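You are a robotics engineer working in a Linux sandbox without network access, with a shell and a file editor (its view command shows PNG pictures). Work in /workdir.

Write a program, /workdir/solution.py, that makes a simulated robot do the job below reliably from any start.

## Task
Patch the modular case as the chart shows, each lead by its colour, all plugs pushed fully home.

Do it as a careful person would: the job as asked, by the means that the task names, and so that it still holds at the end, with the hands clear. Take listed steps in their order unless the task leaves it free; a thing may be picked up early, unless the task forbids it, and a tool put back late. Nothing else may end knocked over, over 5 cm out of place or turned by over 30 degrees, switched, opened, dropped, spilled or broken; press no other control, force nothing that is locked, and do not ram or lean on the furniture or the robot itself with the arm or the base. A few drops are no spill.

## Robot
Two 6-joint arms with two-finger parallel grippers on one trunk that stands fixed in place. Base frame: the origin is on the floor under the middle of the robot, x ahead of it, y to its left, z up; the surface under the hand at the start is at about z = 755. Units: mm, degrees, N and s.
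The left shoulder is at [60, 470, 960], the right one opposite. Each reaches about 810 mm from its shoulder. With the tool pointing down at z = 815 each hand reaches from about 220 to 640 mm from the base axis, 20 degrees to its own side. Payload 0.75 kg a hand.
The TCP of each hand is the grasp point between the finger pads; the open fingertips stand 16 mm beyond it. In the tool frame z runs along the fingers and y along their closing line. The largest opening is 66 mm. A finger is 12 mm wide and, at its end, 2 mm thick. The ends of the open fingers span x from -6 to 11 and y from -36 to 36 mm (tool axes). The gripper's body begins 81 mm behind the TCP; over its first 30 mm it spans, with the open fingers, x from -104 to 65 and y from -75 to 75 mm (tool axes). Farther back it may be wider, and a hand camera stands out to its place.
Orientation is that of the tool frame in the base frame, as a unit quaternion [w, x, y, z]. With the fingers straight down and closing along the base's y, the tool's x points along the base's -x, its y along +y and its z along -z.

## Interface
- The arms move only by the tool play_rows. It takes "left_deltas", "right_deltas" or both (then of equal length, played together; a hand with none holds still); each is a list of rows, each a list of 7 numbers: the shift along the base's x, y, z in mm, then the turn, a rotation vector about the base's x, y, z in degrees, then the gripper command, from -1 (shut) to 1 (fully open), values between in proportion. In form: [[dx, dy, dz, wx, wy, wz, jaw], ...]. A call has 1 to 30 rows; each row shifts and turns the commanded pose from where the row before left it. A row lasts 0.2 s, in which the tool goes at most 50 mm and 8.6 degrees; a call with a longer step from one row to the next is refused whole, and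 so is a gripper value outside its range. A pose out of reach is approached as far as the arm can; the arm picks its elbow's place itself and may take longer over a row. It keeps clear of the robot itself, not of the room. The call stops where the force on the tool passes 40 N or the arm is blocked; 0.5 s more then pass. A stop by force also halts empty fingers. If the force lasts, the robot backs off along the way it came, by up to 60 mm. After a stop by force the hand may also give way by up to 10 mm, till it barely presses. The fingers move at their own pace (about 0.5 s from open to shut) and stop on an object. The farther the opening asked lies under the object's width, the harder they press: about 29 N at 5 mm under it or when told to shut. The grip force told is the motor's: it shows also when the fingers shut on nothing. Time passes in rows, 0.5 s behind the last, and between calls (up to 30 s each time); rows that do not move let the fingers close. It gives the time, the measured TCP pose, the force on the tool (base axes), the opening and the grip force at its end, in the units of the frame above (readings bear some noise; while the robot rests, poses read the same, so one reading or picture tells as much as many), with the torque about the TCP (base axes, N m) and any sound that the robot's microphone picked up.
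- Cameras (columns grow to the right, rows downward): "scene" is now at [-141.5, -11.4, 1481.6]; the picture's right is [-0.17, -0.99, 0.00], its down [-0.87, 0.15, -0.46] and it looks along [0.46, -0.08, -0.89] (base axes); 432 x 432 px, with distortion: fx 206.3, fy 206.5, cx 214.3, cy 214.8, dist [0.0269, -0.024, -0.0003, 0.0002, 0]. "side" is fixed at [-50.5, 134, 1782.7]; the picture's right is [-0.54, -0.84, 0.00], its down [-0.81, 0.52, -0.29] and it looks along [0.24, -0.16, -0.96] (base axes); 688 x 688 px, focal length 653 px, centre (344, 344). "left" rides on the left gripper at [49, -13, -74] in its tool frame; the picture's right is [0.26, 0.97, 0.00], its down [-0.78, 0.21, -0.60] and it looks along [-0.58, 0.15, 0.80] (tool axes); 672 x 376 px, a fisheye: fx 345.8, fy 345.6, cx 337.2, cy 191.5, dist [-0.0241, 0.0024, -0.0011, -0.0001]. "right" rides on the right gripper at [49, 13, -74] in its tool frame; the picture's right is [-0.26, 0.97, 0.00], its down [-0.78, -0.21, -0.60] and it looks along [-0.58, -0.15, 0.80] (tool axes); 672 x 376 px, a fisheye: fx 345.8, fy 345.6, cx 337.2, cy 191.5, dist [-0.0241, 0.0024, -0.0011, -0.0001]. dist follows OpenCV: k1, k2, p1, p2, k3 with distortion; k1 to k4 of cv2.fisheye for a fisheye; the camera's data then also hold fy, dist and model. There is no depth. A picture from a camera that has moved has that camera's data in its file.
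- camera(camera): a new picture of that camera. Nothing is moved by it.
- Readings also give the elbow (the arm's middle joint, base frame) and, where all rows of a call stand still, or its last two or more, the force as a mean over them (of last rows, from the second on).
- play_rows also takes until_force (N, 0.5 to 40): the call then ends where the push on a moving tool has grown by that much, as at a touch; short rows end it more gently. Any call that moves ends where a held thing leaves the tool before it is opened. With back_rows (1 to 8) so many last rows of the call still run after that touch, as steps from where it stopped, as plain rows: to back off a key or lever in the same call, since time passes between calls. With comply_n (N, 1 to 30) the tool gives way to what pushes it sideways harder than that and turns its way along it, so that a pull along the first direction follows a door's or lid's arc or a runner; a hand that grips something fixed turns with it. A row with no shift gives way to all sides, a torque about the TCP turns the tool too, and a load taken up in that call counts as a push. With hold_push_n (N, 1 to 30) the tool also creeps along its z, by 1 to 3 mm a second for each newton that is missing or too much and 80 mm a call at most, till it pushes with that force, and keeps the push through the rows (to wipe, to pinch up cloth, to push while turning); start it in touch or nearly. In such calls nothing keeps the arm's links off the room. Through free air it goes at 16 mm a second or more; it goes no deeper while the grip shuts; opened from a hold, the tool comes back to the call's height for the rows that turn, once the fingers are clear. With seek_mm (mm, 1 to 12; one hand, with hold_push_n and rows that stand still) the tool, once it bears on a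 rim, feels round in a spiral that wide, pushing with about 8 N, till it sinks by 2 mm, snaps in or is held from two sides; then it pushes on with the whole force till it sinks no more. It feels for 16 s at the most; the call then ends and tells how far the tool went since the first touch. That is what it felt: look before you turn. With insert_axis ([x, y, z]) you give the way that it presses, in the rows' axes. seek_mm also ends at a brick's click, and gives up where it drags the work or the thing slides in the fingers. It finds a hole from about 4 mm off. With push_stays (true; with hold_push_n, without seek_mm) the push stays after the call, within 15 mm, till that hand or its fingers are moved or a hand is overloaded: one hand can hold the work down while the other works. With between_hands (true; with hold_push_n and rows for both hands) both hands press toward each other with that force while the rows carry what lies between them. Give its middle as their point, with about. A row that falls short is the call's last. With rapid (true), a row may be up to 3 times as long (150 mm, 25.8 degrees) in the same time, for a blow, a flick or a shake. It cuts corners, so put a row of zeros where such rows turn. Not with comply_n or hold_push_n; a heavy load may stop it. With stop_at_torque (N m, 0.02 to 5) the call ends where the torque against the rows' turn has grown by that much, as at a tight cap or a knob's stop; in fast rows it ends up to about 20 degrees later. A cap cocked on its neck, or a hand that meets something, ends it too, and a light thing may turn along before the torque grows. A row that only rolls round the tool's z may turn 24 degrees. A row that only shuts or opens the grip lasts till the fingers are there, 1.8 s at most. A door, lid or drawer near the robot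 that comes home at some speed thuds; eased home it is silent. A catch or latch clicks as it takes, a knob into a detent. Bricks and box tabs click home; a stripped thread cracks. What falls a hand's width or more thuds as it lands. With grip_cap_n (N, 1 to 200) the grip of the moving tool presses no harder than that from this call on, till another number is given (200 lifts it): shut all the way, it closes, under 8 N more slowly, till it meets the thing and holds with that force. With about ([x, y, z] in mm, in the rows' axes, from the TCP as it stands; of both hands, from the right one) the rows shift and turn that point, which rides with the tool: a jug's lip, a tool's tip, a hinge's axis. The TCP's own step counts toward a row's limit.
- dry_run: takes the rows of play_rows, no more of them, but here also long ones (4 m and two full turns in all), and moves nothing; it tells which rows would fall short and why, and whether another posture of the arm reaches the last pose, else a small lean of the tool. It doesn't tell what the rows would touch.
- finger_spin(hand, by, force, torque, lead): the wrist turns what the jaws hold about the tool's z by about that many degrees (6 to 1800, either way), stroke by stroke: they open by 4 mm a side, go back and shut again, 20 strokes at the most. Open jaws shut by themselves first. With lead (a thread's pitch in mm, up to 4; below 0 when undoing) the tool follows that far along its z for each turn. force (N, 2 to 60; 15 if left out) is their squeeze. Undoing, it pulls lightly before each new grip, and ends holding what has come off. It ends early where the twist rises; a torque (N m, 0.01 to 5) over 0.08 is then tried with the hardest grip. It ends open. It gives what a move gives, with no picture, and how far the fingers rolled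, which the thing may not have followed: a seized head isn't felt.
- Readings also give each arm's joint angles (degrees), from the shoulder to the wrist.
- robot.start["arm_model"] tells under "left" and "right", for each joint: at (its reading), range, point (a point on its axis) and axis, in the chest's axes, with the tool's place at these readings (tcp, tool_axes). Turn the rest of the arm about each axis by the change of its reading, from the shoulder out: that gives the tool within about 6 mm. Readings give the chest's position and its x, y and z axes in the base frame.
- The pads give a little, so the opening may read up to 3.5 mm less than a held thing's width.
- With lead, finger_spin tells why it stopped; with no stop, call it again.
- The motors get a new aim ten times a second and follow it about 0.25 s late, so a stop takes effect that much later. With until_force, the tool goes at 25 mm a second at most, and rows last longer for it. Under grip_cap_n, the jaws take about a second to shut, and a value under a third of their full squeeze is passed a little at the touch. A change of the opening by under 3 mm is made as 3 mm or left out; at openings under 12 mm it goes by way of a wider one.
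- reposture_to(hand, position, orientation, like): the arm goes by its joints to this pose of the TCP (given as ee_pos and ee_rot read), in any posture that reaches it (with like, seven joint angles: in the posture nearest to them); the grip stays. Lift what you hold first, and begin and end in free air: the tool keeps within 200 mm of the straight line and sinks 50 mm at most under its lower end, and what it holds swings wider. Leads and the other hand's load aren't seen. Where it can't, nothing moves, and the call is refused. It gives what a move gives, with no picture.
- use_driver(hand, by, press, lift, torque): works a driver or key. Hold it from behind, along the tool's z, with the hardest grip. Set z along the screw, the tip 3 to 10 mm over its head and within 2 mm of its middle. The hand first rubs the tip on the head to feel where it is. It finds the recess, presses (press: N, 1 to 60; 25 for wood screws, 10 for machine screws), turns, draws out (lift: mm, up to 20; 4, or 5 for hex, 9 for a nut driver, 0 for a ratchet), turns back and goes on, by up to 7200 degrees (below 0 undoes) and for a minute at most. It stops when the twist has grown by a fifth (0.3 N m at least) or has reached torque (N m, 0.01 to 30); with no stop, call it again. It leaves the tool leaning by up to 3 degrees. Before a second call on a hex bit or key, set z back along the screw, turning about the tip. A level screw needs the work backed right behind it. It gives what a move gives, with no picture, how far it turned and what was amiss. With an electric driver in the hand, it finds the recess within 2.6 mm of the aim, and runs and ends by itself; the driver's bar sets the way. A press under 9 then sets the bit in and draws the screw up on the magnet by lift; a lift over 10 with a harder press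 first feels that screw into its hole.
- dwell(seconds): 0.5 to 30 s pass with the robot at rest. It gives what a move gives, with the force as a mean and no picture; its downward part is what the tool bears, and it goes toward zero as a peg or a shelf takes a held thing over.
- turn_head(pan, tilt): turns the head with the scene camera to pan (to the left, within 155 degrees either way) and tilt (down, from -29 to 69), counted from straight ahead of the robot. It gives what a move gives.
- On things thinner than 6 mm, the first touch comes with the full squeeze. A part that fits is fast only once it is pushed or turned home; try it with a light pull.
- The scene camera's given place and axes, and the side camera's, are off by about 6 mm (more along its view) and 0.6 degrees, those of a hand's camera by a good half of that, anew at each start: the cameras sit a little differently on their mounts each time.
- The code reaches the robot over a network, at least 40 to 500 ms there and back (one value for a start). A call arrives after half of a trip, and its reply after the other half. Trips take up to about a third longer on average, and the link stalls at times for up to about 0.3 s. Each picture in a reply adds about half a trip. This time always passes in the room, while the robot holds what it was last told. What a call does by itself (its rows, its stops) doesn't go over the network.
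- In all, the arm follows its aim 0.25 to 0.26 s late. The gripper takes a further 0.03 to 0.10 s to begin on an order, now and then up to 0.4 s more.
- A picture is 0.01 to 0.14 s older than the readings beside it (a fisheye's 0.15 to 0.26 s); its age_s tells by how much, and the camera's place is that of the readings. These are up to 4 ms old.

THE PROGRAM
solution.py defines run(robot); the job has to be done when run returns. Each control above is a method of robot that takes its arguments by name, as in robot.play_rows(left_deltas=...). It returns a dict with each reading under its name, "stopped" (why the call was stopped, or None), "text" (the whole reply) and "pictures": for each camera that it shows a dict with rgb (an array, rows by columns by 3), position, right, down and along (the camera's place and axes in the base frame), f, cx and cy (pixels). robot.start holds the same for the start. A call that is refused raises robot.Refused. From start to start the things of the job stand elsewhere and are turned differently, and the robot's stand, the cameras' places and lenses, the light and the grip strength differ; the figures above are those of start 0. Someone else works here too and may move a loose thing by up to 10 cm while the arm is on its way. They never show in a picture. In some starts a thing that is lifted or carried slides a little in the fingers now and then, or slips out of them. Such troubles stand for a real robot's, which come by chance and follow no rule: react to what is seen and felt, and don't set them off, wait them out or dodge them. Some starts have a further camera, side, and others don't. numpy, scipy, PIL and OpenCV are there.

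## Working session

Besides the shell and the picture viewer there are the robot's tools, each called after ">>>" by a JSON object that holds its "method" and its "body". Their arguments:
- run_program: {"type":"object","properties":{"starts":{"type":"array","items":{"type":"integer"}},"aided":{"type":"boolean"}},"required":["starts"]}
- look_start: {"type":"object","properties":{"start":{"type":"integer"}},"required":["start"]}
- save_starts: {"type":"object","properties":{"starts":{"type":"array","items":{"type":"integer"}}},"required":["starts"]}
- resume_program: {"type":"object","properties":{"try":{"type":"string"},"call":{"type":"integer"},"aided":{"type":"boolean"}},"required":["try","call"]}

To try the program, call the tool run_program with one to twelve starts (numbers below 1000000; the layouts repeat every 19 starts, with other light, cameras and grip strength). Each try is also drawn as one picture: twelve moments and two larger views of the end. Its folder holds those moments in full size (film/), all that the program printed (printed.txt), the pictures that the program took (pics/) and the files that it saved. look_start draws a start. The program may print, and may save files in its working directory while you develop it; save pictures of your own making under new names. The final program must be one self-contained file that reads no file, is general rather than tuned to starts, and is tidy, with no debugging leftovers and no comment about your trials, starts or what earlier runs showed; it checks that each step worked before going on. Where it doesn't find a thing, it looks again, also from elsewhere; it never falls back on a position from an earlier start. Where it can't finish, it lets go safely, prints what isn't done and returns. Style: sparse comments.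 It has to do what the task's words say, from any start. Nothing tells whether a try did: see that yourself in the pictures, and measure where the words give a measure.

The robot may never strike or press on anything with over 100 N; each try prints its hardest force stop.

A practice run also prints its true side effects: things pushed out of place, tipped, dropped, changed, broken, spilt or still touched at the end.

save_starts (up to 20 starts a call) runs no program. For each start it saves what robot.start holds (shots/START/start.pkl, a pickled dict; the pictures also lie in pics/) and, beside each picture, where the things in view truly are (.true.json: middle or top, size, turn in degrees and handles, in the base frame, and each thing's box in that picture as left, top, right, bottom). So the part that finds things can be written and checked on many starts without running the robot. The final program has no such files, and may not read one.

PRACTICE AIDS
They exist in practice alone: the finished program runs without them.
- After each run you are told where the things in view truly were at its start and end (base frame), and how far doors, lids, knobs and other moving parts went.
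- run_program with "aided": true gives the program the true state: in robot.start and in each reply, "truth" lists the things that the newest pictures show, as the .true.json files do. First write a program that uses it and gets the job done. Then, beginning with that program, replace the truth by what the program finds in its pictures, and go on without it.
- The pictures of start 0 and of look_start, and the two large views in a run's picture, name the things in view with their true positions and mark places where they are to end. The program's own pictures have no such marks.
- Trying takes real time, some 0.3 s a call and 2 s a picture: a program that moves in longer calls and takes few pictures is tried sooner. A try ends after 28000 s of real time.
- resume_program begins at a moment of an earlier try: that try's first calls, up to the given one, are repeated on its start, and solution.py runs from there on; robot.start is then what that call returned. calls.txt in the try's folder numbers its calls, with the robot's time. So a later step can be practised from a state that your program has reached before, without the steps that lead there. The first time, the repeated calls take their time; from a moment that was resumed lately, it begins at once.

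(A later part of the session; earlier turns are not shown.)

```bash
cd /workdir && ls && wc -l src/*.py && cat src/a_base.py src/b_panel.py
```

```text
an2.py
ba0.pkl
ba0.py
cal.pkl
cl.py
dev.py
dev2.py
devlib.py
e1.py
e10.py
e11.py
e12.py
e13.py
e14.py
e15.py
e16.py
e17.py
e18.py
e19.py
e2.py
e20.py
e21.py
e22.py
e23.py
e3.py
e4.py
e5.py
e6.py
e7.py
e8.py
e9.py
expo.py
final.sh
geo.py
good_025.py
held.py
lastpics.py
mk.sh
mkplan.py
mont.py
o.sh
pics
plot.py
rp.py
runs
sh.py
shots
sol_033.py
solution.py
src
src_016
src_022
src_024
src_025
src_032
start0
sum.sh
t1.py
t10.py
t11.py
t12.py
t13.py
t14.py
t15.py
t16.py
t17.py
t18.py
t19.py
t2.py
t20.py
t21.py
t22.py
t23.py
t24.py
t25.py
t26.py
t27.py
t28.py
t29.py
t3.py
t30.py
t31.py
t32.py
t33.py
t34.py
t35.py
t36.py
t37.py
t38.py
t39.py
t4.py
t40.py
t41.py
t42.py
t43.py
t44.py
t5.py
t6.py
t7.py
t8.py
t9.py
tl.py
tline.py
v
  186 src/a_base.py
  186 src/b_panel.py
  281 src/c_arm.py
  240 src/d_plug.py
   55 src/e_chart.py
   78 src/f_site.py
  817 src/g_job.py
    4 src/z_run.py
 1847 total
import contextlib
import copy
import itertools
import re

import cv2
import numpy as np
from scipy.spatial.transform import Rotation

SIDES = ("left", "right")
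UP = np.array([0.0, 0.0, 1.0])
RANDOM = np.random.default_rng(0)


class Setback(Exception):
    """A step did not work; the state of the job says how to go on."""


def unit(v):
    v = np.asarray(v, float)
    return v / np.maximum(np.linalg.norm(v, axis=-1, keepdims=True), 1e-12)


def norm(v):
    return float(np.linalg.norm(v))


def turn(degrees):
    return Rotation.from_rotvec(np.radians(degrees)).as_matrix()


def turn_of(R):
    return np.degrees(Rotation.from_matrix(R).as_rotvec())


def angle(a, b):
    return float(np.degrees(np.arccos(np.clip(unit(a) @ unit(b), -1, 1))))


def pose(R, p):
    T = np.eye(4)
    u, _, v = np.linalg.svd(R)
    T[:3, :3], T[:3, 3] = u @ v, p
    return T


def inv(T):
    return pose(T[:3, :3].T, -T[:3, :3].T @ T[:3, 3])


def apply(T, points):
    return np.asarray(points, float) @ T[:3, :3].T + T[:3, 3]


def nudged(T, step):
    """T shifted by step[:3] and turned about its own origin by step[3:]."""
    return pose(turn(step[3:]) @ T[:3, :3], T[:3, 3] + step[:3])


def shifted(T, by):
    return pose(T[:3, :3], T[:3, 3] + by)


def gap(T, origin):
    return np.r_[T[:3, 3] - origin[:3, 3], turn_of(T[:3, :3] @ origin[:3, :3].T)]


def slopes(function, x, step=0.01):
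    value = function(x)
    return value, np.stack([(function(x + d) - value) / step for d in np.eye(len(x)) * step], 1)


def search(rate, levers, first, size, seeds=1, rounds=9):
    """Cross-entropy search for the z (unit normal prior) with the best rate(z, tolerance in mm)."""
    count = len(levers)
    z = RANDOM.standard_normal((first, count))
    z = z[np.argsort(0.003 * (z ** 2).sum(1) - rate(z, norm(levers) / 2))]
    results = []
    while len(results) < seeds and len(z):
        mean, root = z[0], np.eye(count) * 0.6
        z = z[np.linalg.norm(z - mean, axis=1) > 1.2]
        for k in range(1, rounds + 1):
            tries = mean + RANDOM.standard_normal((size, count)) @ root.T
            tolerance = norm(root * levers[:, None]) * min(0.4, 1 - k / rounds)
            best = tries[np.argsort(0.003 * (tries ** 2).sum(1) - rate(tries, tolerance))[:size // 10]]
            root = np.linalg.cholesky((best - mean).T @ (best - mean) / len(best) + 0.08 * root @ root.T)
            mean = best.mean(0)
        results.append((float(rate(mean[None], 0)[0]), mean))
    return max(results, key=lambda result: result[0])


class View:
    """A picture with its lens and its pose T (x right, y down, z ahead)."""

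    def __init__(self, shot):
        self.rgb = np.ascontiguousarray(shot["rgb"][..., :3])
        self.T = pose(np.array([shot["right"], shot["down"], shot["along"]]).T, shot["position"])
        self.expected, self.slack, self.spread = self.T, (15.0, 4.0), None
        self.f = np.array([shot["f"], shot.get("fy", shot["f"])])
        self.c = np.array([shot["cx"], shot["cy"]])
        self.fisheye = shot.get("model") == "fisheye"
        k = list(shot.get("dist", [0] * 5))
        self.k = k[:4] if self.fisheye else [k[0], k[1], k[4], 0]

    @property
    def eye(self):
        return self.T[:3, 3]

    def _stretch(self, t):
        t2, k = t * t, self.k
        return 1 + t2 * (k[0] + t2 * (k[1] + t2 * (k[2] + t2 * k[3])))

    def project(self, points, T=None):
        T = self.T if T is None else T
        X = (points - T[:3, 3]) @ T[:3, :3]
        r = np.maximum(np.hypot(X[..., 0], X[..., 1]), 1e-9)
        t = np.minimum(np.arctan2(r, X[..., 2]), 1.5 if self.fisheye else 1.05)
        t = t if self.fisheye else np.tan(t)
        return X[..., :2] * (t * self._stretch(t) / r)[..., None] * self.f + self.c

    def rays(self, pixels):
        m = (np.asarray(pixels, float) - self.c) / self.f
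        t = d = np.maximum(np.linalg.norm(m, axis=-1, keepdims=True), 1e-9)
        for _ in range(6):
            t = d / self._stretch(t)
        t = t if self.fisheye else np.arctan(t)
        return np.concatenate([m * np.sin(t) / d, np.cos(t)], -1) @ self.T[:3, :3].T

    def inside(self, pixels, margin=2):
        size = np.array(self.rgb.shape[1::-1])
        return np.all((pixels >= margin) & (pixels <= size - 1 - margin), -1)

    def sample(self, pixels, image=None):
        image = self.rgb if image is None else image
        uv = np.asarray(pixels, np.float32)
        flat = uv.reshape(-1, uv.shape[-2], 2)
        out = cv2.remap(image, flat, None, cv2.INTER_LINEAR, borderMode=cv2.BORDER_REPLICATE)
        return out.reshape(uv.shape[:-1] + image.shape[2:])


class Sheet:
    """A raster on the plane z = 0 of a frame: rows run along -x, columns along -y."""

    def __init__(self, T, x_range, y_range, step):
        self.T, self.step = T, step
        self.corner = np.array([x_range[1], y_range[1]], float)
        self.shape = (int((x_range[1] - x_range[0]) / step) + 1, int((y_range[1] - y_range[0]) / step) + 1)

    def world(self, cells):
        xy = self.corner - np.asarray(cells, float) * self.step
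        return apply(self.T, np.concatenate([xy, np.zeros_like(xy[..., :1])], -1))

    def cell(self, xy):
        return (self.corner - np.asarray(xy, float)[..., :2]) / self.step

    def render(self, view, image=None):
        """The view laid onto the sheet, and where the view covers it."""
        rows, cols = (np.arange(n // 4 + 2) * 4 + 1.5 - 4 for n in np.add(self.shape, 4))
        uv = view.project(self.world(np.stack(np.meshgrid(rows, cols, indexing="ij"), -1)))
        uv = cv2.resize(uv.astype(np.float32), None, fx=4, fy=4)[4:4 + self.shape[0], 4:4 + self.shape[1]]
        return view.sample(uv, image), view.inside(uv)


def peaks(score, floor, apart, most):
    """Sub-pixel local maxima of a score map as (row, column, value), best first."""
    top = (score >= cv2.dilate(score, np.ones((apart, apart), np.uint8))) & (score > floor)
    top[[0, -1]] = top[:, [0, -1]] = False
    r, c = np.nonzero(top)
    order = np.argsort(-score[r, c])[:most]
    r, c = r[order], c[order]
    s = score[r, c]
    dr = (score[r + 1, c] - score[r - 1, c]) / (2 * (2 * s - score[r + 1, c] - score[r - 1, c]) + 1e-9)
    dc = (score[r, c + 1] - score[r, c - 1]) / (2 * (2 * s - score[r, c + 1] - score[r, c - 1]) + 1e-9)
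    return np.stack([r + dr, c + dc, s], 1)


def fit_view(view, points, pixels):
    """Sets the view's pose and its covariance so that the points fall on the pixels; gives the misses."""
    x, prior = np.zeros(6), np.diag(np.repeat(view.slack, 3) ** -2.0)
    for noise in (6.0, 4.0, 2.0, 1.0, 0.6, 0.6):
        miss, J = slopes(lambda x: (view.project(points, nudged(view.expected, x)) - pixels).ravel(), x)
        weighted = J.T / (noise ** 2 + 0.2 * miss ** 2)
        view.spread = np.linalg.inv(weighted @ J + prior)
        x -= view.spread @ (weighted @ miss + prior @ x)
    view.T = nudged(view.expected, x)
    return np.linalg.norm(view.project(points) - pixels, axis=1)


# The case's frame: origin mid-panel between the jack rows, x to the back, y to the left.
JACKS = {(row, col): np.array([42.0 * row - 21, 140 - 40.0 * col, 0]) for row in (0, 1) for col in range(8)}
PANEL_X, PANEL_Y, CASE_HEIGHT = (-45.0, 77.0), 175.0, 51.0


def ring_template(step):
    n = int(round(10 / step))
    r = np.hypot(*np.mgrid[-n:n + 1, -n:n + 1]) * step
    shade = np.interp(r, [3.0, 3.9, 4.8, 7.3, 8.3], [0.05, 0.5, 0.2, 0.2, 1.0])
    return cv2.GaussianBlur(shade.astype(np.float32), (0, 0), 0.5 / step)


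def grey(rgb):
    return cv2.cvtColor(rgb, cv2.COLOR_RGB2GRAY).astype(np.float32)


def find_rings(view, sheet, floor):
    rgb, seen = sheet.render(view)
    ring = ring_template(sheet.step)
    half = len(ring) // 2
    score = cv2.matchTemplate(grey(rgb), ring, cv2.TM_CCOEFF_NORMED)
    score *= cv2.erode(seen.astype(np.uint8), np.ones_like(ring, np.uint8))[half:-half, half:-half]
    found = peaks(score, floor, half, 60)
    return sheet.world(found[:, :2] + half), found[:, 2]


def band(image, fine, coarse):
    return cv2.GaussianBlur(image, (0, 0), fine) - cv2.GaussianBlur(image, (0, 0), coarse)


def find_case(view, height):
    """The case's frame from a far view (a bright panel with two rows of dark jacks), and the fit's score."""
    step = 2.0
    model = Sheet(np.eye(4), (-64, 60), (-184, 184), step)
    xy = model.world(np.stack(np.indices(model.shape), -1))[..., :2]
    drawn = (xy[..., 0] > PANEL_X[0]) & (np.abs(xy[..., 1]) < 160)
    for jack in JACKS.values():
        drawn &= np.linalg.norm(xy - jack[:2], axis=-1) > 7.8
    drawn = band(drawn.astype(np.float32), 1.5, 8)
    image = np.log(grey(view.rgb) + 30)
    best = (0.0, None)
    for yaw in np.arange(-30, 30.1, 1.5):
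        sheet = Sheet(pose(turn(UP * yaw), [0, 0, height]), (50, 850), (-750, 750), step)
        score = cv2.matchTemplate(band(sheet.render(view, image)[0], 0.7, 8), drawn, cv2.TM_CCOEFF_NORMED)
        for r, c, s in peaks(score, best[0], 9, 1):
            best = (s, pose(sheet.T[:3, :3], sheet.world(model.cell([0, 0]) + [r, c])))
    return best


def tints(rgb):
    r, g, b = np.moveaxis(np.log(rgb + 20.0), -1, 0)
    return np.stack([r - g, (r + g) / 2 - b], -1)


class Panel:
    """The case's front panel, used as a target from which cameras take their true pose."""

    def __init__(self, T, far_view):
        self.T = T
        self.coarse = self._sheet((-43, 75), (-280, 280), 4.0).render(far_view)[0]
        self.patches = []

    def _sheet(self, *extent):
        return Sheet(self.T, *extent)

    @property
    def sheet(self):
        return self._sheet((-85, 115), (-210, 210), 0.5)

    def jack(self, key):
        return apply(self.T, JACKS[key])

    def _fit_rings(self, view, pixels, jacks, limits, around=None):
        for reach, limit in limits:
            rays = view.rays(pixels)
            rings = view.eye + rays * ((self.T[2, 3] - view.eye[2]) / rays[:, 2:])
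            d = np.linalg.norm(jacks[:, None] - rings, axis=2)
            hit = (d.min(1) < limit) & (np.linalg.norm(jacks - (jacks if around is None else around), axis=1) < reach)
            if hit.sum() < 3:
                return 0
            miss = fit_view(view, jacks[hit], pixels[d.argmin(1)[hit]])
        return int((miss < 1.2).sum())

    def _likeness(self, view):
        rgb, seen = self._sheet((-43, 75), (-280, 280), 4.0).render(view, cv2.blur(view.rgb, (5, 5)))
        lit = seen & (grey(rgb) > 0.6 * np.percentile(grey(rgb), 90))
        if lit.sum() < 100:
            return -1.0
        near, far = (t - t.mean(0) for t in (tints(rgb)[lit], tints(self.coarse)[lit]))
        bright = grey(self.coarse) > 0.6 * np.percentile(grey(self.coarse), 90)
        return float(unit(near.ravel()) @ unit(far.ravel()) * bright[lit].mean())

    def register(self, view):
        """Corrects a roughly known view by the jack rings, telling the columns apart by their colours."""
        prior = view.T
        rings = find_rings(view, self._sheet((-110, 130), (-260, 260), 1.0), 0.6)[0]
        pixels = view.project(rings)
        lattice = apply(self.T, [JACKS[row, 0] - [0, 40 * col, 0] for row in (0, 1) for col in range(-7, 15)])
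        best = (6, None)
        for ring, key in itertools.product(rings[:6], ((0, 4), (1, 4))):
            view.T = view.expected = shifted(prior, self.jack(key) - ring)
            count = self._fit_rings(view, pixels, lattice, ((60, 9), (130, 7), (400, 5), (400, 2.5)), self.jack(key))
            if count > best[0]:
                best = (count, view.T)
            if best[0] >= 11:
                break
        scores = []
        for columns in range(-4, 5) if best[1] is not None else ():
            view.T = shifted(best[1], self.T[:3, 1] * 40 * columns)
            scores.append((self._likeness(view), columns, view.T))
        scores.sort(reverse=True)
        if scores and scores[0][0] > max(0.4, scores[1][0] + 0.15):
            view.T = view.expected = scores[0][2]
            pixels = view.project(find_rings(view, self.sheet, 0.55)[0])
            count = self._fit_rings(view, pixels, apply(self.T, list(JACKS.values())), ((1, 3), (1, 2)))
            if count >= 7:
                return count
        view.T = view.expected = prior
        return 0

    def cast(self, views):
        """The panel's mean tint in these views, glare and print left out."""
        points = apply(self.T, [[x, JACKS[0, col][1], 0] for x in (0, 42, -40) for col in range(8)])
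        pixels = [view.project(points) for view in views]
        rgb = np.array([view.sample(uv[None])[0] * view.inside(uv)[:, None] for view, uv in zip(views, pixels)], float)
        rgb = rgb.reshape(-1, 8, 3)
        plain = (rgb.max(2) < 245) & (rgb.min(2) > 80)
        return np.mean([np.median(tints(rgb[plain[:, col], col]), 0) for col in range(8) if plain[:, col].any()], 0)

    def learn(self, views):
        """Keeps, of each jack, label and title, the crispest look that two views agree on."""
        images = [(grey(rgb), seen) for rgb, seen in (self.sheet.render(v) for v in views)]
        spots = [(p[:2], (10, 10)) for p in JACKS.values()]
        spots += [(p[:2] - [15.5, dy], (6.5, 11)) for p in JACKS.values() for dy in (-8.5, 8.5)]
        spots += [(np.array([70.0, JACKS[0, col][1]]), (7, 16)) for col in range(8)]
        self.patches = []
        for xy, size in spots:
            (r, c), (dr, dc) = np.round(self.sheet.cell(xy)).astype(int), np.divide(size, 0.5).astype(int)
            box = np.s_[r - dr:r + dr + 1, c - dc:c + dc + 1]
            cuts = [im[box] for im, seen in images if seen[box].all() and np.median(im[box]) > 60]
            pairs = [(cv2.matchTemplate(a, b, cv2.TM_CCOEFF_NORMED)[0, 0], a, b)
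                     for a, b in itertools.combinations(cuts, 2)]
            pairs = [(s * min(a.std(), b.std()) ** 0.3, (a + b) / 2) for s, a, b in pairs if s > 0.75]
            if pairs:
                self.patches.append(((r, c), max(pairs, key=lambda e: e[0])[1]))
        return len(self.patches)

    def _matches(self, view, reach, most):
        rgb, seen = self.sheet.render(view)
        image, found = grey(rgb) * seen, []
        n = int(reach / self.sheet.step)
        for index, ((r, c), patch) in enumerate(self.patches):
            dr, dc = np.array(patch.shape) // 2
            r0, c0 = max(r - dr - n, 0), max(c - dc - n, 0)
            score = cv2.matchTemplate(image[r0:r + dr + n + 1, c0:c + dc + n + 1], patch, cv2.TM_CCOEFF_NORMED)
            found += [(index, r, c, r0 + dr + pr, c0 + dc + pc, s) for pr, pc, s in peaks(score, 0.62, 9, most)]
        return np.array(found).reshape(-1, 6)

    def _refit(self, view, found):
        return fit_view(view, self.sheet.world(found[:, 1:3]), view.project(self.sheet.world(found[:, 3:5])))

    def locate(self, view, reach=28):
        """Corrects the view's pose by the panel; gives the number of patches that agree (0: not found)."""
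        prior = view.T
        found = self._matches(view, reach, 3)
        if len(found) >= 6:
            shift = found[:, 3:5] - found[:, 1:3]
            apart = np.linalg.norm(found[:, None, 1:3] - found[:, 1:3], axis=2)
            differ = np.linalg.norm(shift[:, None] - shift, axis=2) / (4 + 0.08 * apart)
            votes = np.maximum(1 - differ ** 2, 0) * (found[:, 5] - 0.5)
            found = found[differ[votes.sum(1).argmax()] < 1]
            for reach in (5, 2):
                if len(found) < 6:
                    break
                self._refit(view, found)
                found = self._matches(view, reach, 1)
            else:
                if len(found) >= 6:
                    agree = self._refit(view, found) < 1.5
                    labels = sum(np.ptp(self.patches[int(index)][1].shape) > 0 for index in found[agree, 0])
                    if agree.sum() >= 7 and labels >= 3 and np.ptp(found[agree, 1]) > 25 and np.ptp(found[agree, 2]) > 100:
                        return int(agree.sum())
        view.T = prior
        return 0
```

```bash
cd /workdir && cat src/c_arm.py src/d_plug.py
```

```text
JOINTS = [0, 1, 3, 4, 5, 6]
DOWN = np.diag([-1.0, 1.0, -1.0])
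FULL_OPENING = 66.0
STICTION = np.array([0.15, 1.05, 0.32, 0.12, 0.18, 0.15])  # degrees
STIFFNESS = np.array([27.0, 46.0, 69.0, 12.0, 33.0, 6.0])  # N mm / square degree


def facing(azimuth, tilt=0.0, lean=0.0):
    """Tool axes with the fingers tilted toward an azimuth and the camera trailing."""
    return turn([0, 0, azimuth]) @ turn([lean, 0, 0]) @ turn([0, -tilt, 0]) @ DOWN


def bearing(v):
    return float(np.degrees(np.arctan2(v[1], v[0])))


def wrapped(degrees):
    return (degrees + 180) % 360 - 180


class Chain:
    def __init__(self, start, side):
        model = start["arm_model"][side]
        chest = pose(np.array(start["chest axes"]).T, start["chest position"])
        self.rest = np.array(model["at"])[JOINTS]
        self.limits = np.array(model["range"])[JOINTS]
        self.points = apply(chest, np.array(model["point"])[JOINTS])
        self.axes = unit(np.array(model["axis"])[JOINTS] @ chest[:3, :3].T)
        self.tool = chest @ pose(np.array(model["tool_axes"]).T, model["tcp"])
        self.shoulder = self.points[1]

    def forward(self, q, jacobian=False):
        R, t, points, axes = np.eye(3), np.zeros(3), [], []
        for r, point, axis in zip(turn(self.axes * (q - self.rest)[:, None]), self.points, self.axes):
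            points.append(R @ point + t)
            axes.append(R @ axis)
            t = t + R @ (point - r @ point)
            R = R @ r
        T = np.eye(4)
        T[:3, :3], T[:3, 3] = R @ self.tool[:3, :3], R @ self.tool[:3, 3] + t
        if not jacobian:
            return T
        axes = np.array(axes)
        return T, np.vstack([np.radians(np.cross(axes, T[:3, 3] - points).T), axes.T])

    def inverse(self, T, q):
        q, weight = np.array(q, float), np.repeat([1.0, 3.0], 3)
        for _ in range(30):
            now, J = self.forward(q, True)
            error, J = gap(T, now) * weight, J * weight[:, None]
            if np.abs(error).max() < 0.02:
                break
            step = np.linalg.solve(J.T @ J + 0.02 * np.eye(6), J.T @ error)
            q += step * min(1, 25 / np.abs(step).max())
        return q

    def stretch(self, T):
        """Distance from the shoulder to the wrist when the tool is at T."""
        return norm(apply(T, [0, 0, -200]) - self.shoulder)

    def posture(self, T):
        """Joint angles for T with the elbow up and the wrist bent down; None if there are none."""
        if self.stretch(T) > 594:
            return None
        spin = self.axes[0, 2]
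        out = bearing(apply(T, [0, 0, -200]) - self.shoulder)
        roll = wrapped(out - bearing(T[:3, 1]) + 90)
        q = np.array([spin * out, 5, 110, 0, 70, spin * roll])
        q = wrapped(self.inverse(T, q))
        if q[4] < 0:
            q = wrapped(self.inverse(T, q * [1, 1, 1, 1, -1, 1] + [0, 0, 0, 180, 0, 180]))
        within = np.all(q > self.limits[:, 0] + 4) and np.all(q < self.limits[:, 1] - 4)
        return q if within and np.abs(gap(T, self.forward(q))).max() < 0.5 else None


class Arm:
    """q: joint readings; bias: what the cameras showed them to be off by; aim: the commanded angles."""

    load = np.zeros(6)

    def __init__(self, start, side):
        self.side, self.sign = side, 1 if side == "left" else -1
        self.chain = Chain(start, side)
        self.bias = np.zeros(6)
        self.opening = FULL_OPENING
        self.read(start)
        self.aim = self.q.copy()
        self.heading = np.zeros(6)
        self.lens = View(start["pictures"][side])
        self.lens.arm, self.lens.width = self, FULL_OPENING
        self.mount = inv(self.reading) @ self.lens.T

    def read(self, reply):
        w, x, y, z = reply[self.side + "_ee_rot"]
        self.reading = pose(Rotation.from_quat([x, y, z, w]).as_matrix(), reply[self.side + "_ee_pos"])
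        self.q = self.chain.inverse(self.reading, np.array(reply[self.side + "_joint angles"])[JOINTS])
        self.force = np.array(reply[self.side + "_ft_force"])
        self.width = reply[self.side + "_gripper_width"]

    @property
    def T(self):
        return self.chain.forward(self.q + self.bias)

    def route(self, goal):
        """The poses on the way to the goal, by fraction: a straight line, turning the way the joints allow."""
        start, q = self.T, self.q + self.bias
        whole = gap(goal, start)
        end = self.chain.posture(goal) if norm(whole[3:]) > 60 else None
        if end is None:
            return lambda s: nudged(start, whole * s)
        return lambda s: pose(self.chain.forward(q + (end - q) * s)[:3, :3], start[:3, 3] + whole[:3] * s)

    def aims(self, poses, push=0.0):
        """Commands that lead through the poses, with each joint led ahead by its stiction and its share of a push down."""
        at, aim, aims = self.q, self.aim - self.load, []
        q = self.q + self.bias
        for T in poses:
            q = self.chain.inverse(T, q)
            step = q - self.bias - at
            moves = np.abs(step) > 0.04
            self.heading = np.where(moves, np.sign(step), self.heading)
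            at = at + step * moves
            aim = np.where(moves, at + STICTION * self.heading, aim)
            aims.append(aim)
        before, self.load = self.load, -push * self.chain.forward(q, True)[1][2] / STIFFNESS
        return list(aims + np.linspace(before, self.load, len(aims) + 1)[1:])

    def rows(self, aims):
        poses = [self.chain.forward(q) for q in [self.aim] + aims]
        return [np.r_[gap(b, a), self.opening / 33 - 1] for a, b in zip(poses, poses[1:])]


class Rig:
    def __init__(self, robot):
        self.robot = robot
        self.left, self.right = (Arm(robot.start, side) for side in SIDES)
        self.arms = (self.left, self.right)
        self.reply = robot.start
        self.resting, self.heard = False, ""

    def other(self, arm):
        return self.right if arm is self.left else self.left

    def ask(self, control, **arguments):
        try:
            return getattr(self.robot, control)(**arguments)
        except self.robot.Refused as refusal:
            raise Setback(f"the robot refused: {refusal}") from refusal

    def act(self, control, **arguments):
        self.reply, self.resting = self.ask(control, **arguments), control == "dwell"
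        for arm in self.arms:
            arm.read(self.reply)

    def play(self, aims):
        """Plays joint commands; False if the robot fell short."""
        rows = {arm: np.array(arm.rows(aims[arm])) for arm in aims}
        size = np.max([np.maximum(np.linalg.norm(r[:, :3], axis=1) / 49, np.linalg.norm(r[:, 3:6], axis=1) / 8.5)
                       for r in rows.values()], 0)
        parts = np.maximum(np.ceil(size), 1).astype(int)
        for arm, r in rows.items():
            r[:, :6] /= parts[:, None]
            rows[arm] = np.repeat(r, parts, 0).tolist()
        for first in range(0, parts.sum(), 30):
            self.act("play_rows", **{arm.side + "_deltas": r[first:first + 30] for arm, r in rows.items()})
            self.heard += "".join(line for line in self.reply["text"].splitlines() if line.startswith("heard"))
            stopped = self.reply["stopped"]
            if stopped or "out of reach" in self.reply["text"]:
                for arm in aims:
                    if stopped or not arm.load.any():
                        arm.aim, arm.load = arm.q.copy(), np.zeros(6)
                if stopped:
                    raise Setback(f"the robot {stopped.split(';')[0]}")
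                return False
        for arm in aims:
            arm.aim = aims[arm][-1]
        return True

    def follow(self, paths, free=True, push=0.0):
        """Leads hands through poses; in free air, what they then miss by is taken as the offset of the commands."""
        before = {arm: arm.q for arm in paths}
        done = self.play({arm: arm.aims(poses, push) for arm, poses in paths.items()})
        for arm in paths if done and free else ():
            way = np.abs(arm.q - before[arm])
            due = np.where(way > 0.4, arm.q + STICTION * arm.heading, np.clip(arm.aim, arm.q - STICTION, arm.q + STICTION))
            arm.aim = arm.aim + (due - arm.aim) * np.interp(way.max(), [1, 4], [0.6, 1])
        return done

    def move(self, goals, speed=30.0, spin=7.0, eased=False, **options):
        """Moves hands to poses at so many mm and degrees a row."""
        routes = {arm: arm.route(goal) for arm, goal in goals.items()}
        rows = 1.0
        for route in routes.values():
            steps = np.array([gap(route(s + 0.125), route(s)) for s in np.arange(0, 1, 0.125)])
            rows = max(rows, 8 * np.linalg.norm(steps[:, :3], axis=1).max() / speed,
                       8 * np.linalg.norm(steps[:, 3:], axis=1).max() / spin)
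        share = np.linspace(0, 1, int(np.ceil(rows * (1.5 if eased else 1))) + 1)[1:]
        if eased:
            share = (1 - np.cos(np.pi * share)) / 2
        return self.follow({arm: [route(s) for s in share] for arm, route in routes.items()}, **options)

    def shift(self, arm, by, **options):
        return self.move({arm: shifted(arm.T, by)}, **options)

    def settle(self, arm, goal, within=1.0, tries=3, **options):
        """Moves, and corrects until the readings are at the goal."""
        for _ in range(tries):
            if not self.move({arm: goal}, **options):
                return False
            if norm(gap(goal, arm.T)[:3]) < within:
                break
        return True

    def shortfall(self, arm, T, push=0.0):
        """By how many mm the robot would stop short of a nearby pose, to keep clear of itself."""
        row = arm.rows(copy.copy(arm).aims([T], push))[0].tolist()
        text = self.ask("dry_run", **{arm.side + "_deltas": [row]})["text"]
        return max(map(float, re.findall(r"short by ([\d.]+)", text)), default=0.0)

    def jaws(self, arm, opening):
        arm.opening = opening
        self.play({arm: [arm.aim] * 3})

    def picture(self, camera):
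        if not self.resting:
            self.act("dwell", seconds=0.5)
        return View(self.ask("camera", camera=camera)["pictures"][camera])

    def look(self, arm):
        view = self.picture(arm.side)
        view.T = view.expected = arm.T @ arm.mount
        view.arm, view.q, view.width = arm, arm.q, arm.width
        return view


class Calibration:
    """A Kalman filter for the case's frame, the arms' joint offsets and their cameras' mounts."""

    CASE = [10, 10, 3, 0.05, 0.05, 1.5]
    ARM = [1, 0.7, 0.8, 2.5, 1.7, 3, 2.5, 2.5, 2.5, 0.3, 0.3, 0.3]
    NOISE = np.diag(np.repeat([0.4, 0.1], 3) ** 2)

    def __init__(self, panel, arms):
        self.panel, self.arms = panel, arms
        self.case, self.mounts = panel.T, [arm.mount for arm in arms]
        self.x = np.zeros(30)
        self.P = np.diag(np.r_[self.CASE, self.ARM, self.ARM] ** 2)

    def _camera(self, view, x):
        i = self.arms.index(view.arm)
        own = x[6 + 12 * i:18 + 12 * i]
        return view.arm.chain.forward(view.q + own[:6]) @ nudged(self.mounts[i], own[6:])

    def predict(self, view):
        view.T = view.expected = self._camera(view, self.x)

    def loosen(self, T):
        """Forgets where on the desk the case was; it is now about at T."""
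        self.case = self.panel.T = nudged(self.panel.T, gap(T, self.panel.T) * [1, 1, 0, 0, 0, 1])
        self.x[:6] = 0
        self.P[:6], self.P[:, :6] = 0, 0
        self.P[:6, :6] = np.diag(np.square([40, 40, 0.5, 0.05, 0.05, 8]))

    def add(self, view):
        """Takes in a view that the panel has corrected; False if it contradicts the earlier ones."""
        seen, x = inv(self.panel.T) @ view.T, self.x
        for _ in range(3):
            miss, H = slopes(lambda x: gap(self._camera(view, x), nudged(self.case, x[:6]) @ seen), x)
            surprise = H @ (x - self.x) - miss
            weight = np.linalg.inv(H @ self.P @ H.T + view.spread + self.NOISE)
            gain = self.P @ H.T @ weight
            x = self.x + gain @ surprise
        if surprise @ weight @ surprise > 60:
            return False
        self.x, self.P = x, self.P - gain @ H @ self.P
        self.panel.T = nudged(self.case, x[:6])
        for arm, mount, own in zip(self.arms, self.mounts, x[6:].reshape(2, 12)):
            arm.bias, arm.mount = own[:6], nudged(mount, own[6:])
        return True


# Tints of the lead colours against the panel's mean, as (hue in degrees, strength).
PALETTE = {"red": (26, 0.85), "orange": (66, 0.6), "yellow": (90, 0.75), "green": (158, 0.42),
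           "blue": (-119, 0.62), "purple": (-40, 0.5), "white": (-100, 0.06)}
BODY_RADIUS, BODY_END, PIN_RADIUS, PIN_END = 7.0, 15.0, 3.0, 45.0
FOUND = 0.43
SHADE = 0.25  # how far a hand's shadow can shift a tint
FINGER = np.array([[x * w, y, z] for x in (-1, 1) for w, y, z in ((4.5, 0, 17), (4.5, 2, 17), (28, 9, -54), (28, 34, -54))])


def hue(colour):
    return np.array([np.cos(np.radians(PALETTE[colour][0])), np.sin(np.radians(PALETTE[colour][0]))])


def colour_gap(tint, colour):
    strength = PALETTE[colour][1]
    return norm(tint - hue(colour) * np.clip(tint @ hue(colour), 0.7 * strength, 2.5 * strength))


def colour_named(tint):
    return min(PALETTE, key=lambda colour: colour_gap(tint, colour))


def finger_mask(view, sides=(-1, 1)):
    mask = np.zeros(view.rgb.shape[:2], np.uint8)
    for side in sides:
        corners = (FINGER + [0, view.width / 2, 0]) * [1, side, 1]
        edges = np.linspace(corners[:, None], corners[None], 8).reshape(-1, 3)
        cv2.fillConvexPoly(mask, cv2.convexHull(np.int32(view.project(edges, view.arm.mount))), 1)
    return cv2.dilate(mask, np.ones((5, 5), np.uint8))


def features(view):
    """Per pixel: log brightness, two tints, and whether the fingers leave it free."""
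    rgb = cv2.GaussianBlur(view.rgb.astype(np.float32), (0, 0), 0.7)
    free = 1 - finger_mask(view)
    free[[0, -1]] = free[:, [0, -1]] = 0
    return np.dstack([0.7 * np.log(rgb.mean(2) + 20), tints(rgb) - view.arm.cast, free]).astype(np.float32)


class Sight:
    """A view prepared for fitting plugs: its edges by direction and, if a colour is given, where that stands out."""

    def __init__(self, view, colour=None, fingers=(-1, 1)):
        rgb = view.rgb.astype(np.float32)
        image = np.dstack([np.log(rgb.mean(2) + 30), 0.8 * tints(rgb)]).astype(np.float32)
        y, x = np.mgrid[-5:6, -5:6]
        maps = []
        for a in np.arange(12) * np.pi / 12:
            across, along = x * np.cos(a) + y * np.sin(a), y * np.cos(a) - x * np.sin(a)
            kernel = across * np.exp(-(across / 0.9) ** 2 / 2 - (along / 2.2) ** 2 / 2)
            maps.append(np.linalg.norm(cv2.filter2D(image, -1, kernel / (kernel * across).sum()), axis=2))
        maps = np.minimum(maps / (2 * cv2.GaussianBlur(np.max(maps, 0), (0, 0), 2.5) + 0.016), 1)
        self.free = 1 - finger_mask(view, fingers)
        self.free[[0, -1]] = self.free[:, [0, -1]] = 0
        self.sharp = np.concatenate(np.where(self.free, maps, 0.27) * 255).astype(np.uint8)
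        self.wide = cv2.blur(cv2.dilate(self.sharp, np.ones((3, 3), np.uint8)), (3, 3))
        self.view, self.colour = view, colour
        if colour:
            direction = [1, 0, 0] if colour == "white" else [0, *hue(colour)]
            self.response = np.dstack([features(view)[..., :3] @ direction, self.free]).astype(np.float32)

    def score(self, outline, centres, axes, tolerance=0.0):
        """How well each of these plugs' outlines agrees with the picture, allowing for so many mm."""
        view, (points, tangents, weights), height = self.view, outline, len(self.free)
        centre, axis = centres.mean(0, keepdims=True), unit(axes.mean(0, keepdims=True))
        mean = view.project(placed(points, view.eye, centre, axis))[0]
        normals = unit(view.project(placed(points + 0.1 * tangents, view.eye, centre, axis))[0] - mean) @ [[0, 1], [-1, 0]]
        normals *= np.sign((normals * (mean - view.project(centre))).sum(1, keepdims=True))
        pixels = view.project(placed(points, view.eye, centres, axes))
        layer = np.round(np.arctan2(normals[:, 1], normals[:, 0]) * 12 / np.pi) % 12
        stacked = np.stack([pixels[..., 0], np.clip(pixels[..., 1], 0, height - 1) + layer * height], -1)
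        score = view.sample(stacked, self.sharp if tolerance < 0.5 else self.wide) @ weights / 255
        if not self.colour:
            return score
        body = points[:, 0] <= BODY_END
        band_px = max(1.5, min(tolerance, 3.5) * view.f[0] / norm(centre - view.eye))
        inner, outer = (view.sample((pixels + k * band_px * normals)[:, body], self.response) for k in (-1, 1))
        step, seen = inner[..., 0] - outer[..., 0], inner[..., 1] * outer[..., 1]
        return 0.65 * score + 0.35 * (seen * step / (np.abs(step) + 0.1) + (1 - seen) * 0.25).mean(1)

    def rate(self, plug):
        return float(self.score(plug.outline(self.view.eye), plug.centre[None], plug.axis[None])[0])


class Plug:
    """centre: the middle of the coloured body; axis: toward the pin's tip."""

    def __init__(self, centre, axis, score=0.0):
        self.centre, self.axis, self.score = np.array(centre, float), unit(axis), score

    @property
    def tip(self):
        return self.centre + PIN_END * self.axis

    def moved(self, T):
        return Plug(apply(T, self.centre), T[:3, :3] @ self.axis, self.score)

    def tint(self, view):
        uv = view.project(self.centre + np.arange(-8, 13, 2)[:, None] * self.axis)
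        return np.median(tints(view.sample(uv[None])[0].astype(float)), 0) - view.arm.cast

    def outline(self, eye, pin=True):
        """The edges that an eye sees, as points and tangents (along, toward the eye, across) with weights."""
        ahead = (eye - self.centre) @ self.axis
        arcs = [(-25, 2.7, (0, 40), 1), (-14.8, 6.5, (0, 20, 40, 60), 1), (15, 6.8, (7, 22, 37, 51, 66), 1.3)]
        if ahead < -25:
            arcs += [(-15.2, 4.1, (17, 50), 1), (-14.8, 6.5, (110, 130), 1)]
        if ahead > 25:
            arcs += [(15, 3, (25,), 1), (15, 6.8, (110, 130), 1)]
        rows = [(t, r * np.cos(a), r * np.sin(a), 0, -np.sin(a), np.cos(a), weight)
                for t, r, angles, weight in arcs for a in np.radians(angles)]
        rows += [(t, 0, 6.24 + 0.14 * t, 1, 0, 0.14, 0.7) for t in (-24, -22, -20, -18)]
        rows += [(t, 0, 6.9, 1, 0, 0, 0.5) for t in range(-12, 13, 4)]
        rows += [(t, 0, PIN_RADIUS, 1, 0, 0, 0.6) for t in np.linspace(25, 41, 6)]
        middle = PIN_END - PIN_RADIUS
        end = unit([norm(np.cross(eye - self.centre, self.axis)), middle - ahead])
        rows += [(*([middle, 0] + out * end), across, *(-lean * end), 1, 2) for out, across, lean in ((2.9, 0.7, 0.2), (2.3, 2, 0.7))]
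        rows = np.array([row for row in rows if pin or row[0] <= BODY_END])
        rows = np.r_[rows, rows * [1, 1, -1, 1, 1, -1, 1]]
        return rows[:, :3], rows[:, 3:6], rows[:, 6] / rows[:, 6].sum()


def placed(points, eye, centres, axes):
    """An outline's points for each of several plugs."""
    across = unit(np.cross(axes, eye - centres))
    return centres[:, None] + points @ np.stack([axes, np.cross(across, axes), across], 1)


def fit_plug(sights, guess, spread, pin=True, **effort):
    """The plug whose outline fits the sights best; spread: rows of one-sigma changes of centre and axis."""
    spread = np.array(spread, float)
    levers = np.hypot(np.linalg.norm(spread[:, :3], axis=1), 15 * np.linalg.norm(spread[:, 3:], axis=1))
    outlines = [guess.outline(sight.view.eye, pin) for sight in sights]

    def rate(z, tolerance):
        centres, axes = guess.centre + z @ spread[:, :3], unit(guess.axis + z @ spread[:, 3:])
        return np.mean([sight.score(outline, centres, axes, tolerance) for sight, outline in zip(sights, outlines)], 0)

    score, z = search(rate, levers, **effort)
    return Plug(guess.centre + z @ spread[:, :3], guess.axis + z @ spread[:, 3:], score)


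def lying_spread(plug, place, degrees):
    yaw = np.cross(UP, plug.axis) * np.radians(degrees)
    return [[place, 0, 0, 0, 0, 0], [0, place, 0, 0, 0, 0], [0, 0, 0.5, 0, 0, 0], [0, 0, 0, *yaw]]


def hanging_spread(plug, eye, across, depth, height, degrees):
    sight, tip = unit(plug.centre - eye), np.radians(degrees)
    side, swing = unit(np.cross(UP, sight)), unit(np.cross(plug.axis, sight))
    return [[*(side * across), 0, 0, 0], [*(sight * depth), 0, 0, 0], [0, 0, height, 0, 0, 0],
            [0, 0, 0, *(swing * tip)], [0, 0, 0, *(np.cross(swing, plug.axis) * tip)]]


def plug_template(yaw, step):
    reach = int(30 / step)
    x, y = np.mgrid[-reach:reach + 1, -reach:reach + 1] * -step
    t, s = x * np.cos(yaw) + y * np.sin(yaw), np.abs(y * np.cos(yaw) - x * np.sin(yaw))
    shape = s < np.interp(t, [-30, -25, -15.1, -15, 15, 15.1], [2, 2.7, 4.3, 7, 7, 0])
    around = (s < 14) & (np.abs(t) < 24) & ~shape
    return (shape / shape.sum() - around / around.sum()).astype(np.float32)


def plug_guesses(sight, frame, reach, yaws, leeway):
    """Places in a frame's xy plane where the picture shows a plug-sized patch of the colour."""
    extent = (-reach - 25, reach + 25)
    sheet, yaws = Sheet(frame, extent, extent, 1.5), np.radians(yaws)
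    response, free = np.moveaxis(sheet.render(sight.view, sight.response)[0], 2, 0).copy()
    maps = np.array([cv2.filter2D(response, -1, plug_template(yaw, sheet.step)) for yaw in yaws])
    for r, c, _ in peaks(maps.max(0) * (free > 0.5), 0.04, 13, 12):
        yaw = yaws[maps[:, round(r), round(c)].argmax()]
        guess = Plug(sheet.world([r, c]), frame[:3, :2] @ [np.cos(yaw), np.sin(yaw)])
        tint = guess.tint(sight.view)
        near = np.abs(apply(inv(frame), guess.centre)).max() < reach
        if near and colour_gap(tint, sight.colour) <= colour_gap(tint, colour_named(tint)) + leeway:
            yield guess


def lying_plugs(view, colour, level, centre, reach, leeway=0.0):
    """Plugs of a colour that lie on a level surface near a place, best first."""
    sight, plugs = Sight(view, colour), []
    frame = pose(np.eye(3), [*centre[:2], level + BODY_RADIUS])
    for guess in plug_guesses(sight, frame, reach, range(0, 360, 12), leeway):
        ways = [Plug(guess.centre, way * guess.axis) for way in (1, -1)]
        plugs.append(best_of(fit_plug([sight], p, lying_spread(p, 2.5, 7), first=800, size=100, seeds=2, rounds=7) for p in ways))
    plugs = sorted((p for p in plugs if p.score > FOUND), key=lambda p: -p.score)
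    return [p for i, p in enumerate(plugs) if all(norm(p.centre - other.centre) > 12 for other in plugs[:i])]


def hanging_plug(view, colour, centre, reach):
    """The plug at the end of a hanging lead: plumb, or held aslant by a kink in the cord."""
    sight, toward = Sight(view, colour), unit((view.eye - centre) * [1, 1, 0])
    frame = pose(np.array([UP, np.cross(toward, UP), toward]).T, centre)

    def likeliest(most, pitches, *spread):
        flat = itertools.islice(plug_guesses(sight, frame, reach, range(180 - most, 181 + most, 8), SHADE), 12 // len(pitches))
        guesses = [Plug(guess.centre, guess.axis + pitch * toward) for guess in flat for pitch in pitches]
        plugs = [fit_plug([sight], p, hanging_spread(p, view.eye, *spread), first=4000, size=170, seeds=3) for p in guesses]
        return best_of(plug for plug in plugs if angle(plug.axis, -UP) < most)

    plumb, aslant = likeliest(16, [0], 2, 15, 3, 5), likeliest(64, [-0.7, 0, 0.7], 3, 18, 4, 14)
    return aslant if aslant.score > plumb.score + 0.04 else plumb


def standing_plug(view, colour, jack, depth):
    """The plug in a jack, looked for with its tip about so deep under the panel."""
    sight = Sight(view, None if colour == "white" else colour)
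    guess, tip = Plug(jack + UP * (PIN_END - depth), -UP), np.radians(1.5)
    spread = [[0, 0, 6, 0, 0, 0], [0.6, 0, 0, 0, 0, 0], [0, 0.6, 0, 0, 0, 0], [-20 * tip, 0, 0, tip, 0, 0], [0, -20 * tip, 0, 0, tip, 0]]
    return fit_plug([sight], guess, spread, pin=False, first=2000, size=150, seeds=3)


def best_of(plugs):
    return max(plugs, key=lambda p: p.score, default=Plug(np.zeros(3), -UP))


def held_guess(slant, x=1.0, z=13.0):
    return Plug([x, 0, z], [np.sin(np.radians(slant)), 0, np.cos(np.radians(slant))])


def slant_of(plug):
    """The angle of a held plug from the fingers' direction, toward the camera."""
    return float(np.degrees(np.arctan2(plug.axis[0], plug.axis[2])))


def held_sight(view):
    """What a hand's camera sees between its fingers, in tool axes."""
    own = copy.copy(view)
    own.T = view.arm.mount
    return Sight(own, fingers=(-view.arm.sign,))


def held_plug(sights, guess, place=5.0, degrees=10.0):
    """The plug between the fingers, in tool axes."""
    guess = Plug(guess.centre * [1, 0, 1], guess.axis * [1, 0, 1])
    pitch = np.cross([0, 1, 0], guess.axis) * np.radians(degrees)
    spread = [[place, 0, 0, 0, 0, 0], [0, 0, place, 0, 0, 0], [0, 0.5, 0, 0, 0, 0], [0, 0, 0, *pitch], [0, 0, 0, 0, 0.015, 0]]
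    return fit_plug(sights, guess, spread, first=10000, size=200, seeds=4, rounds=10)
```

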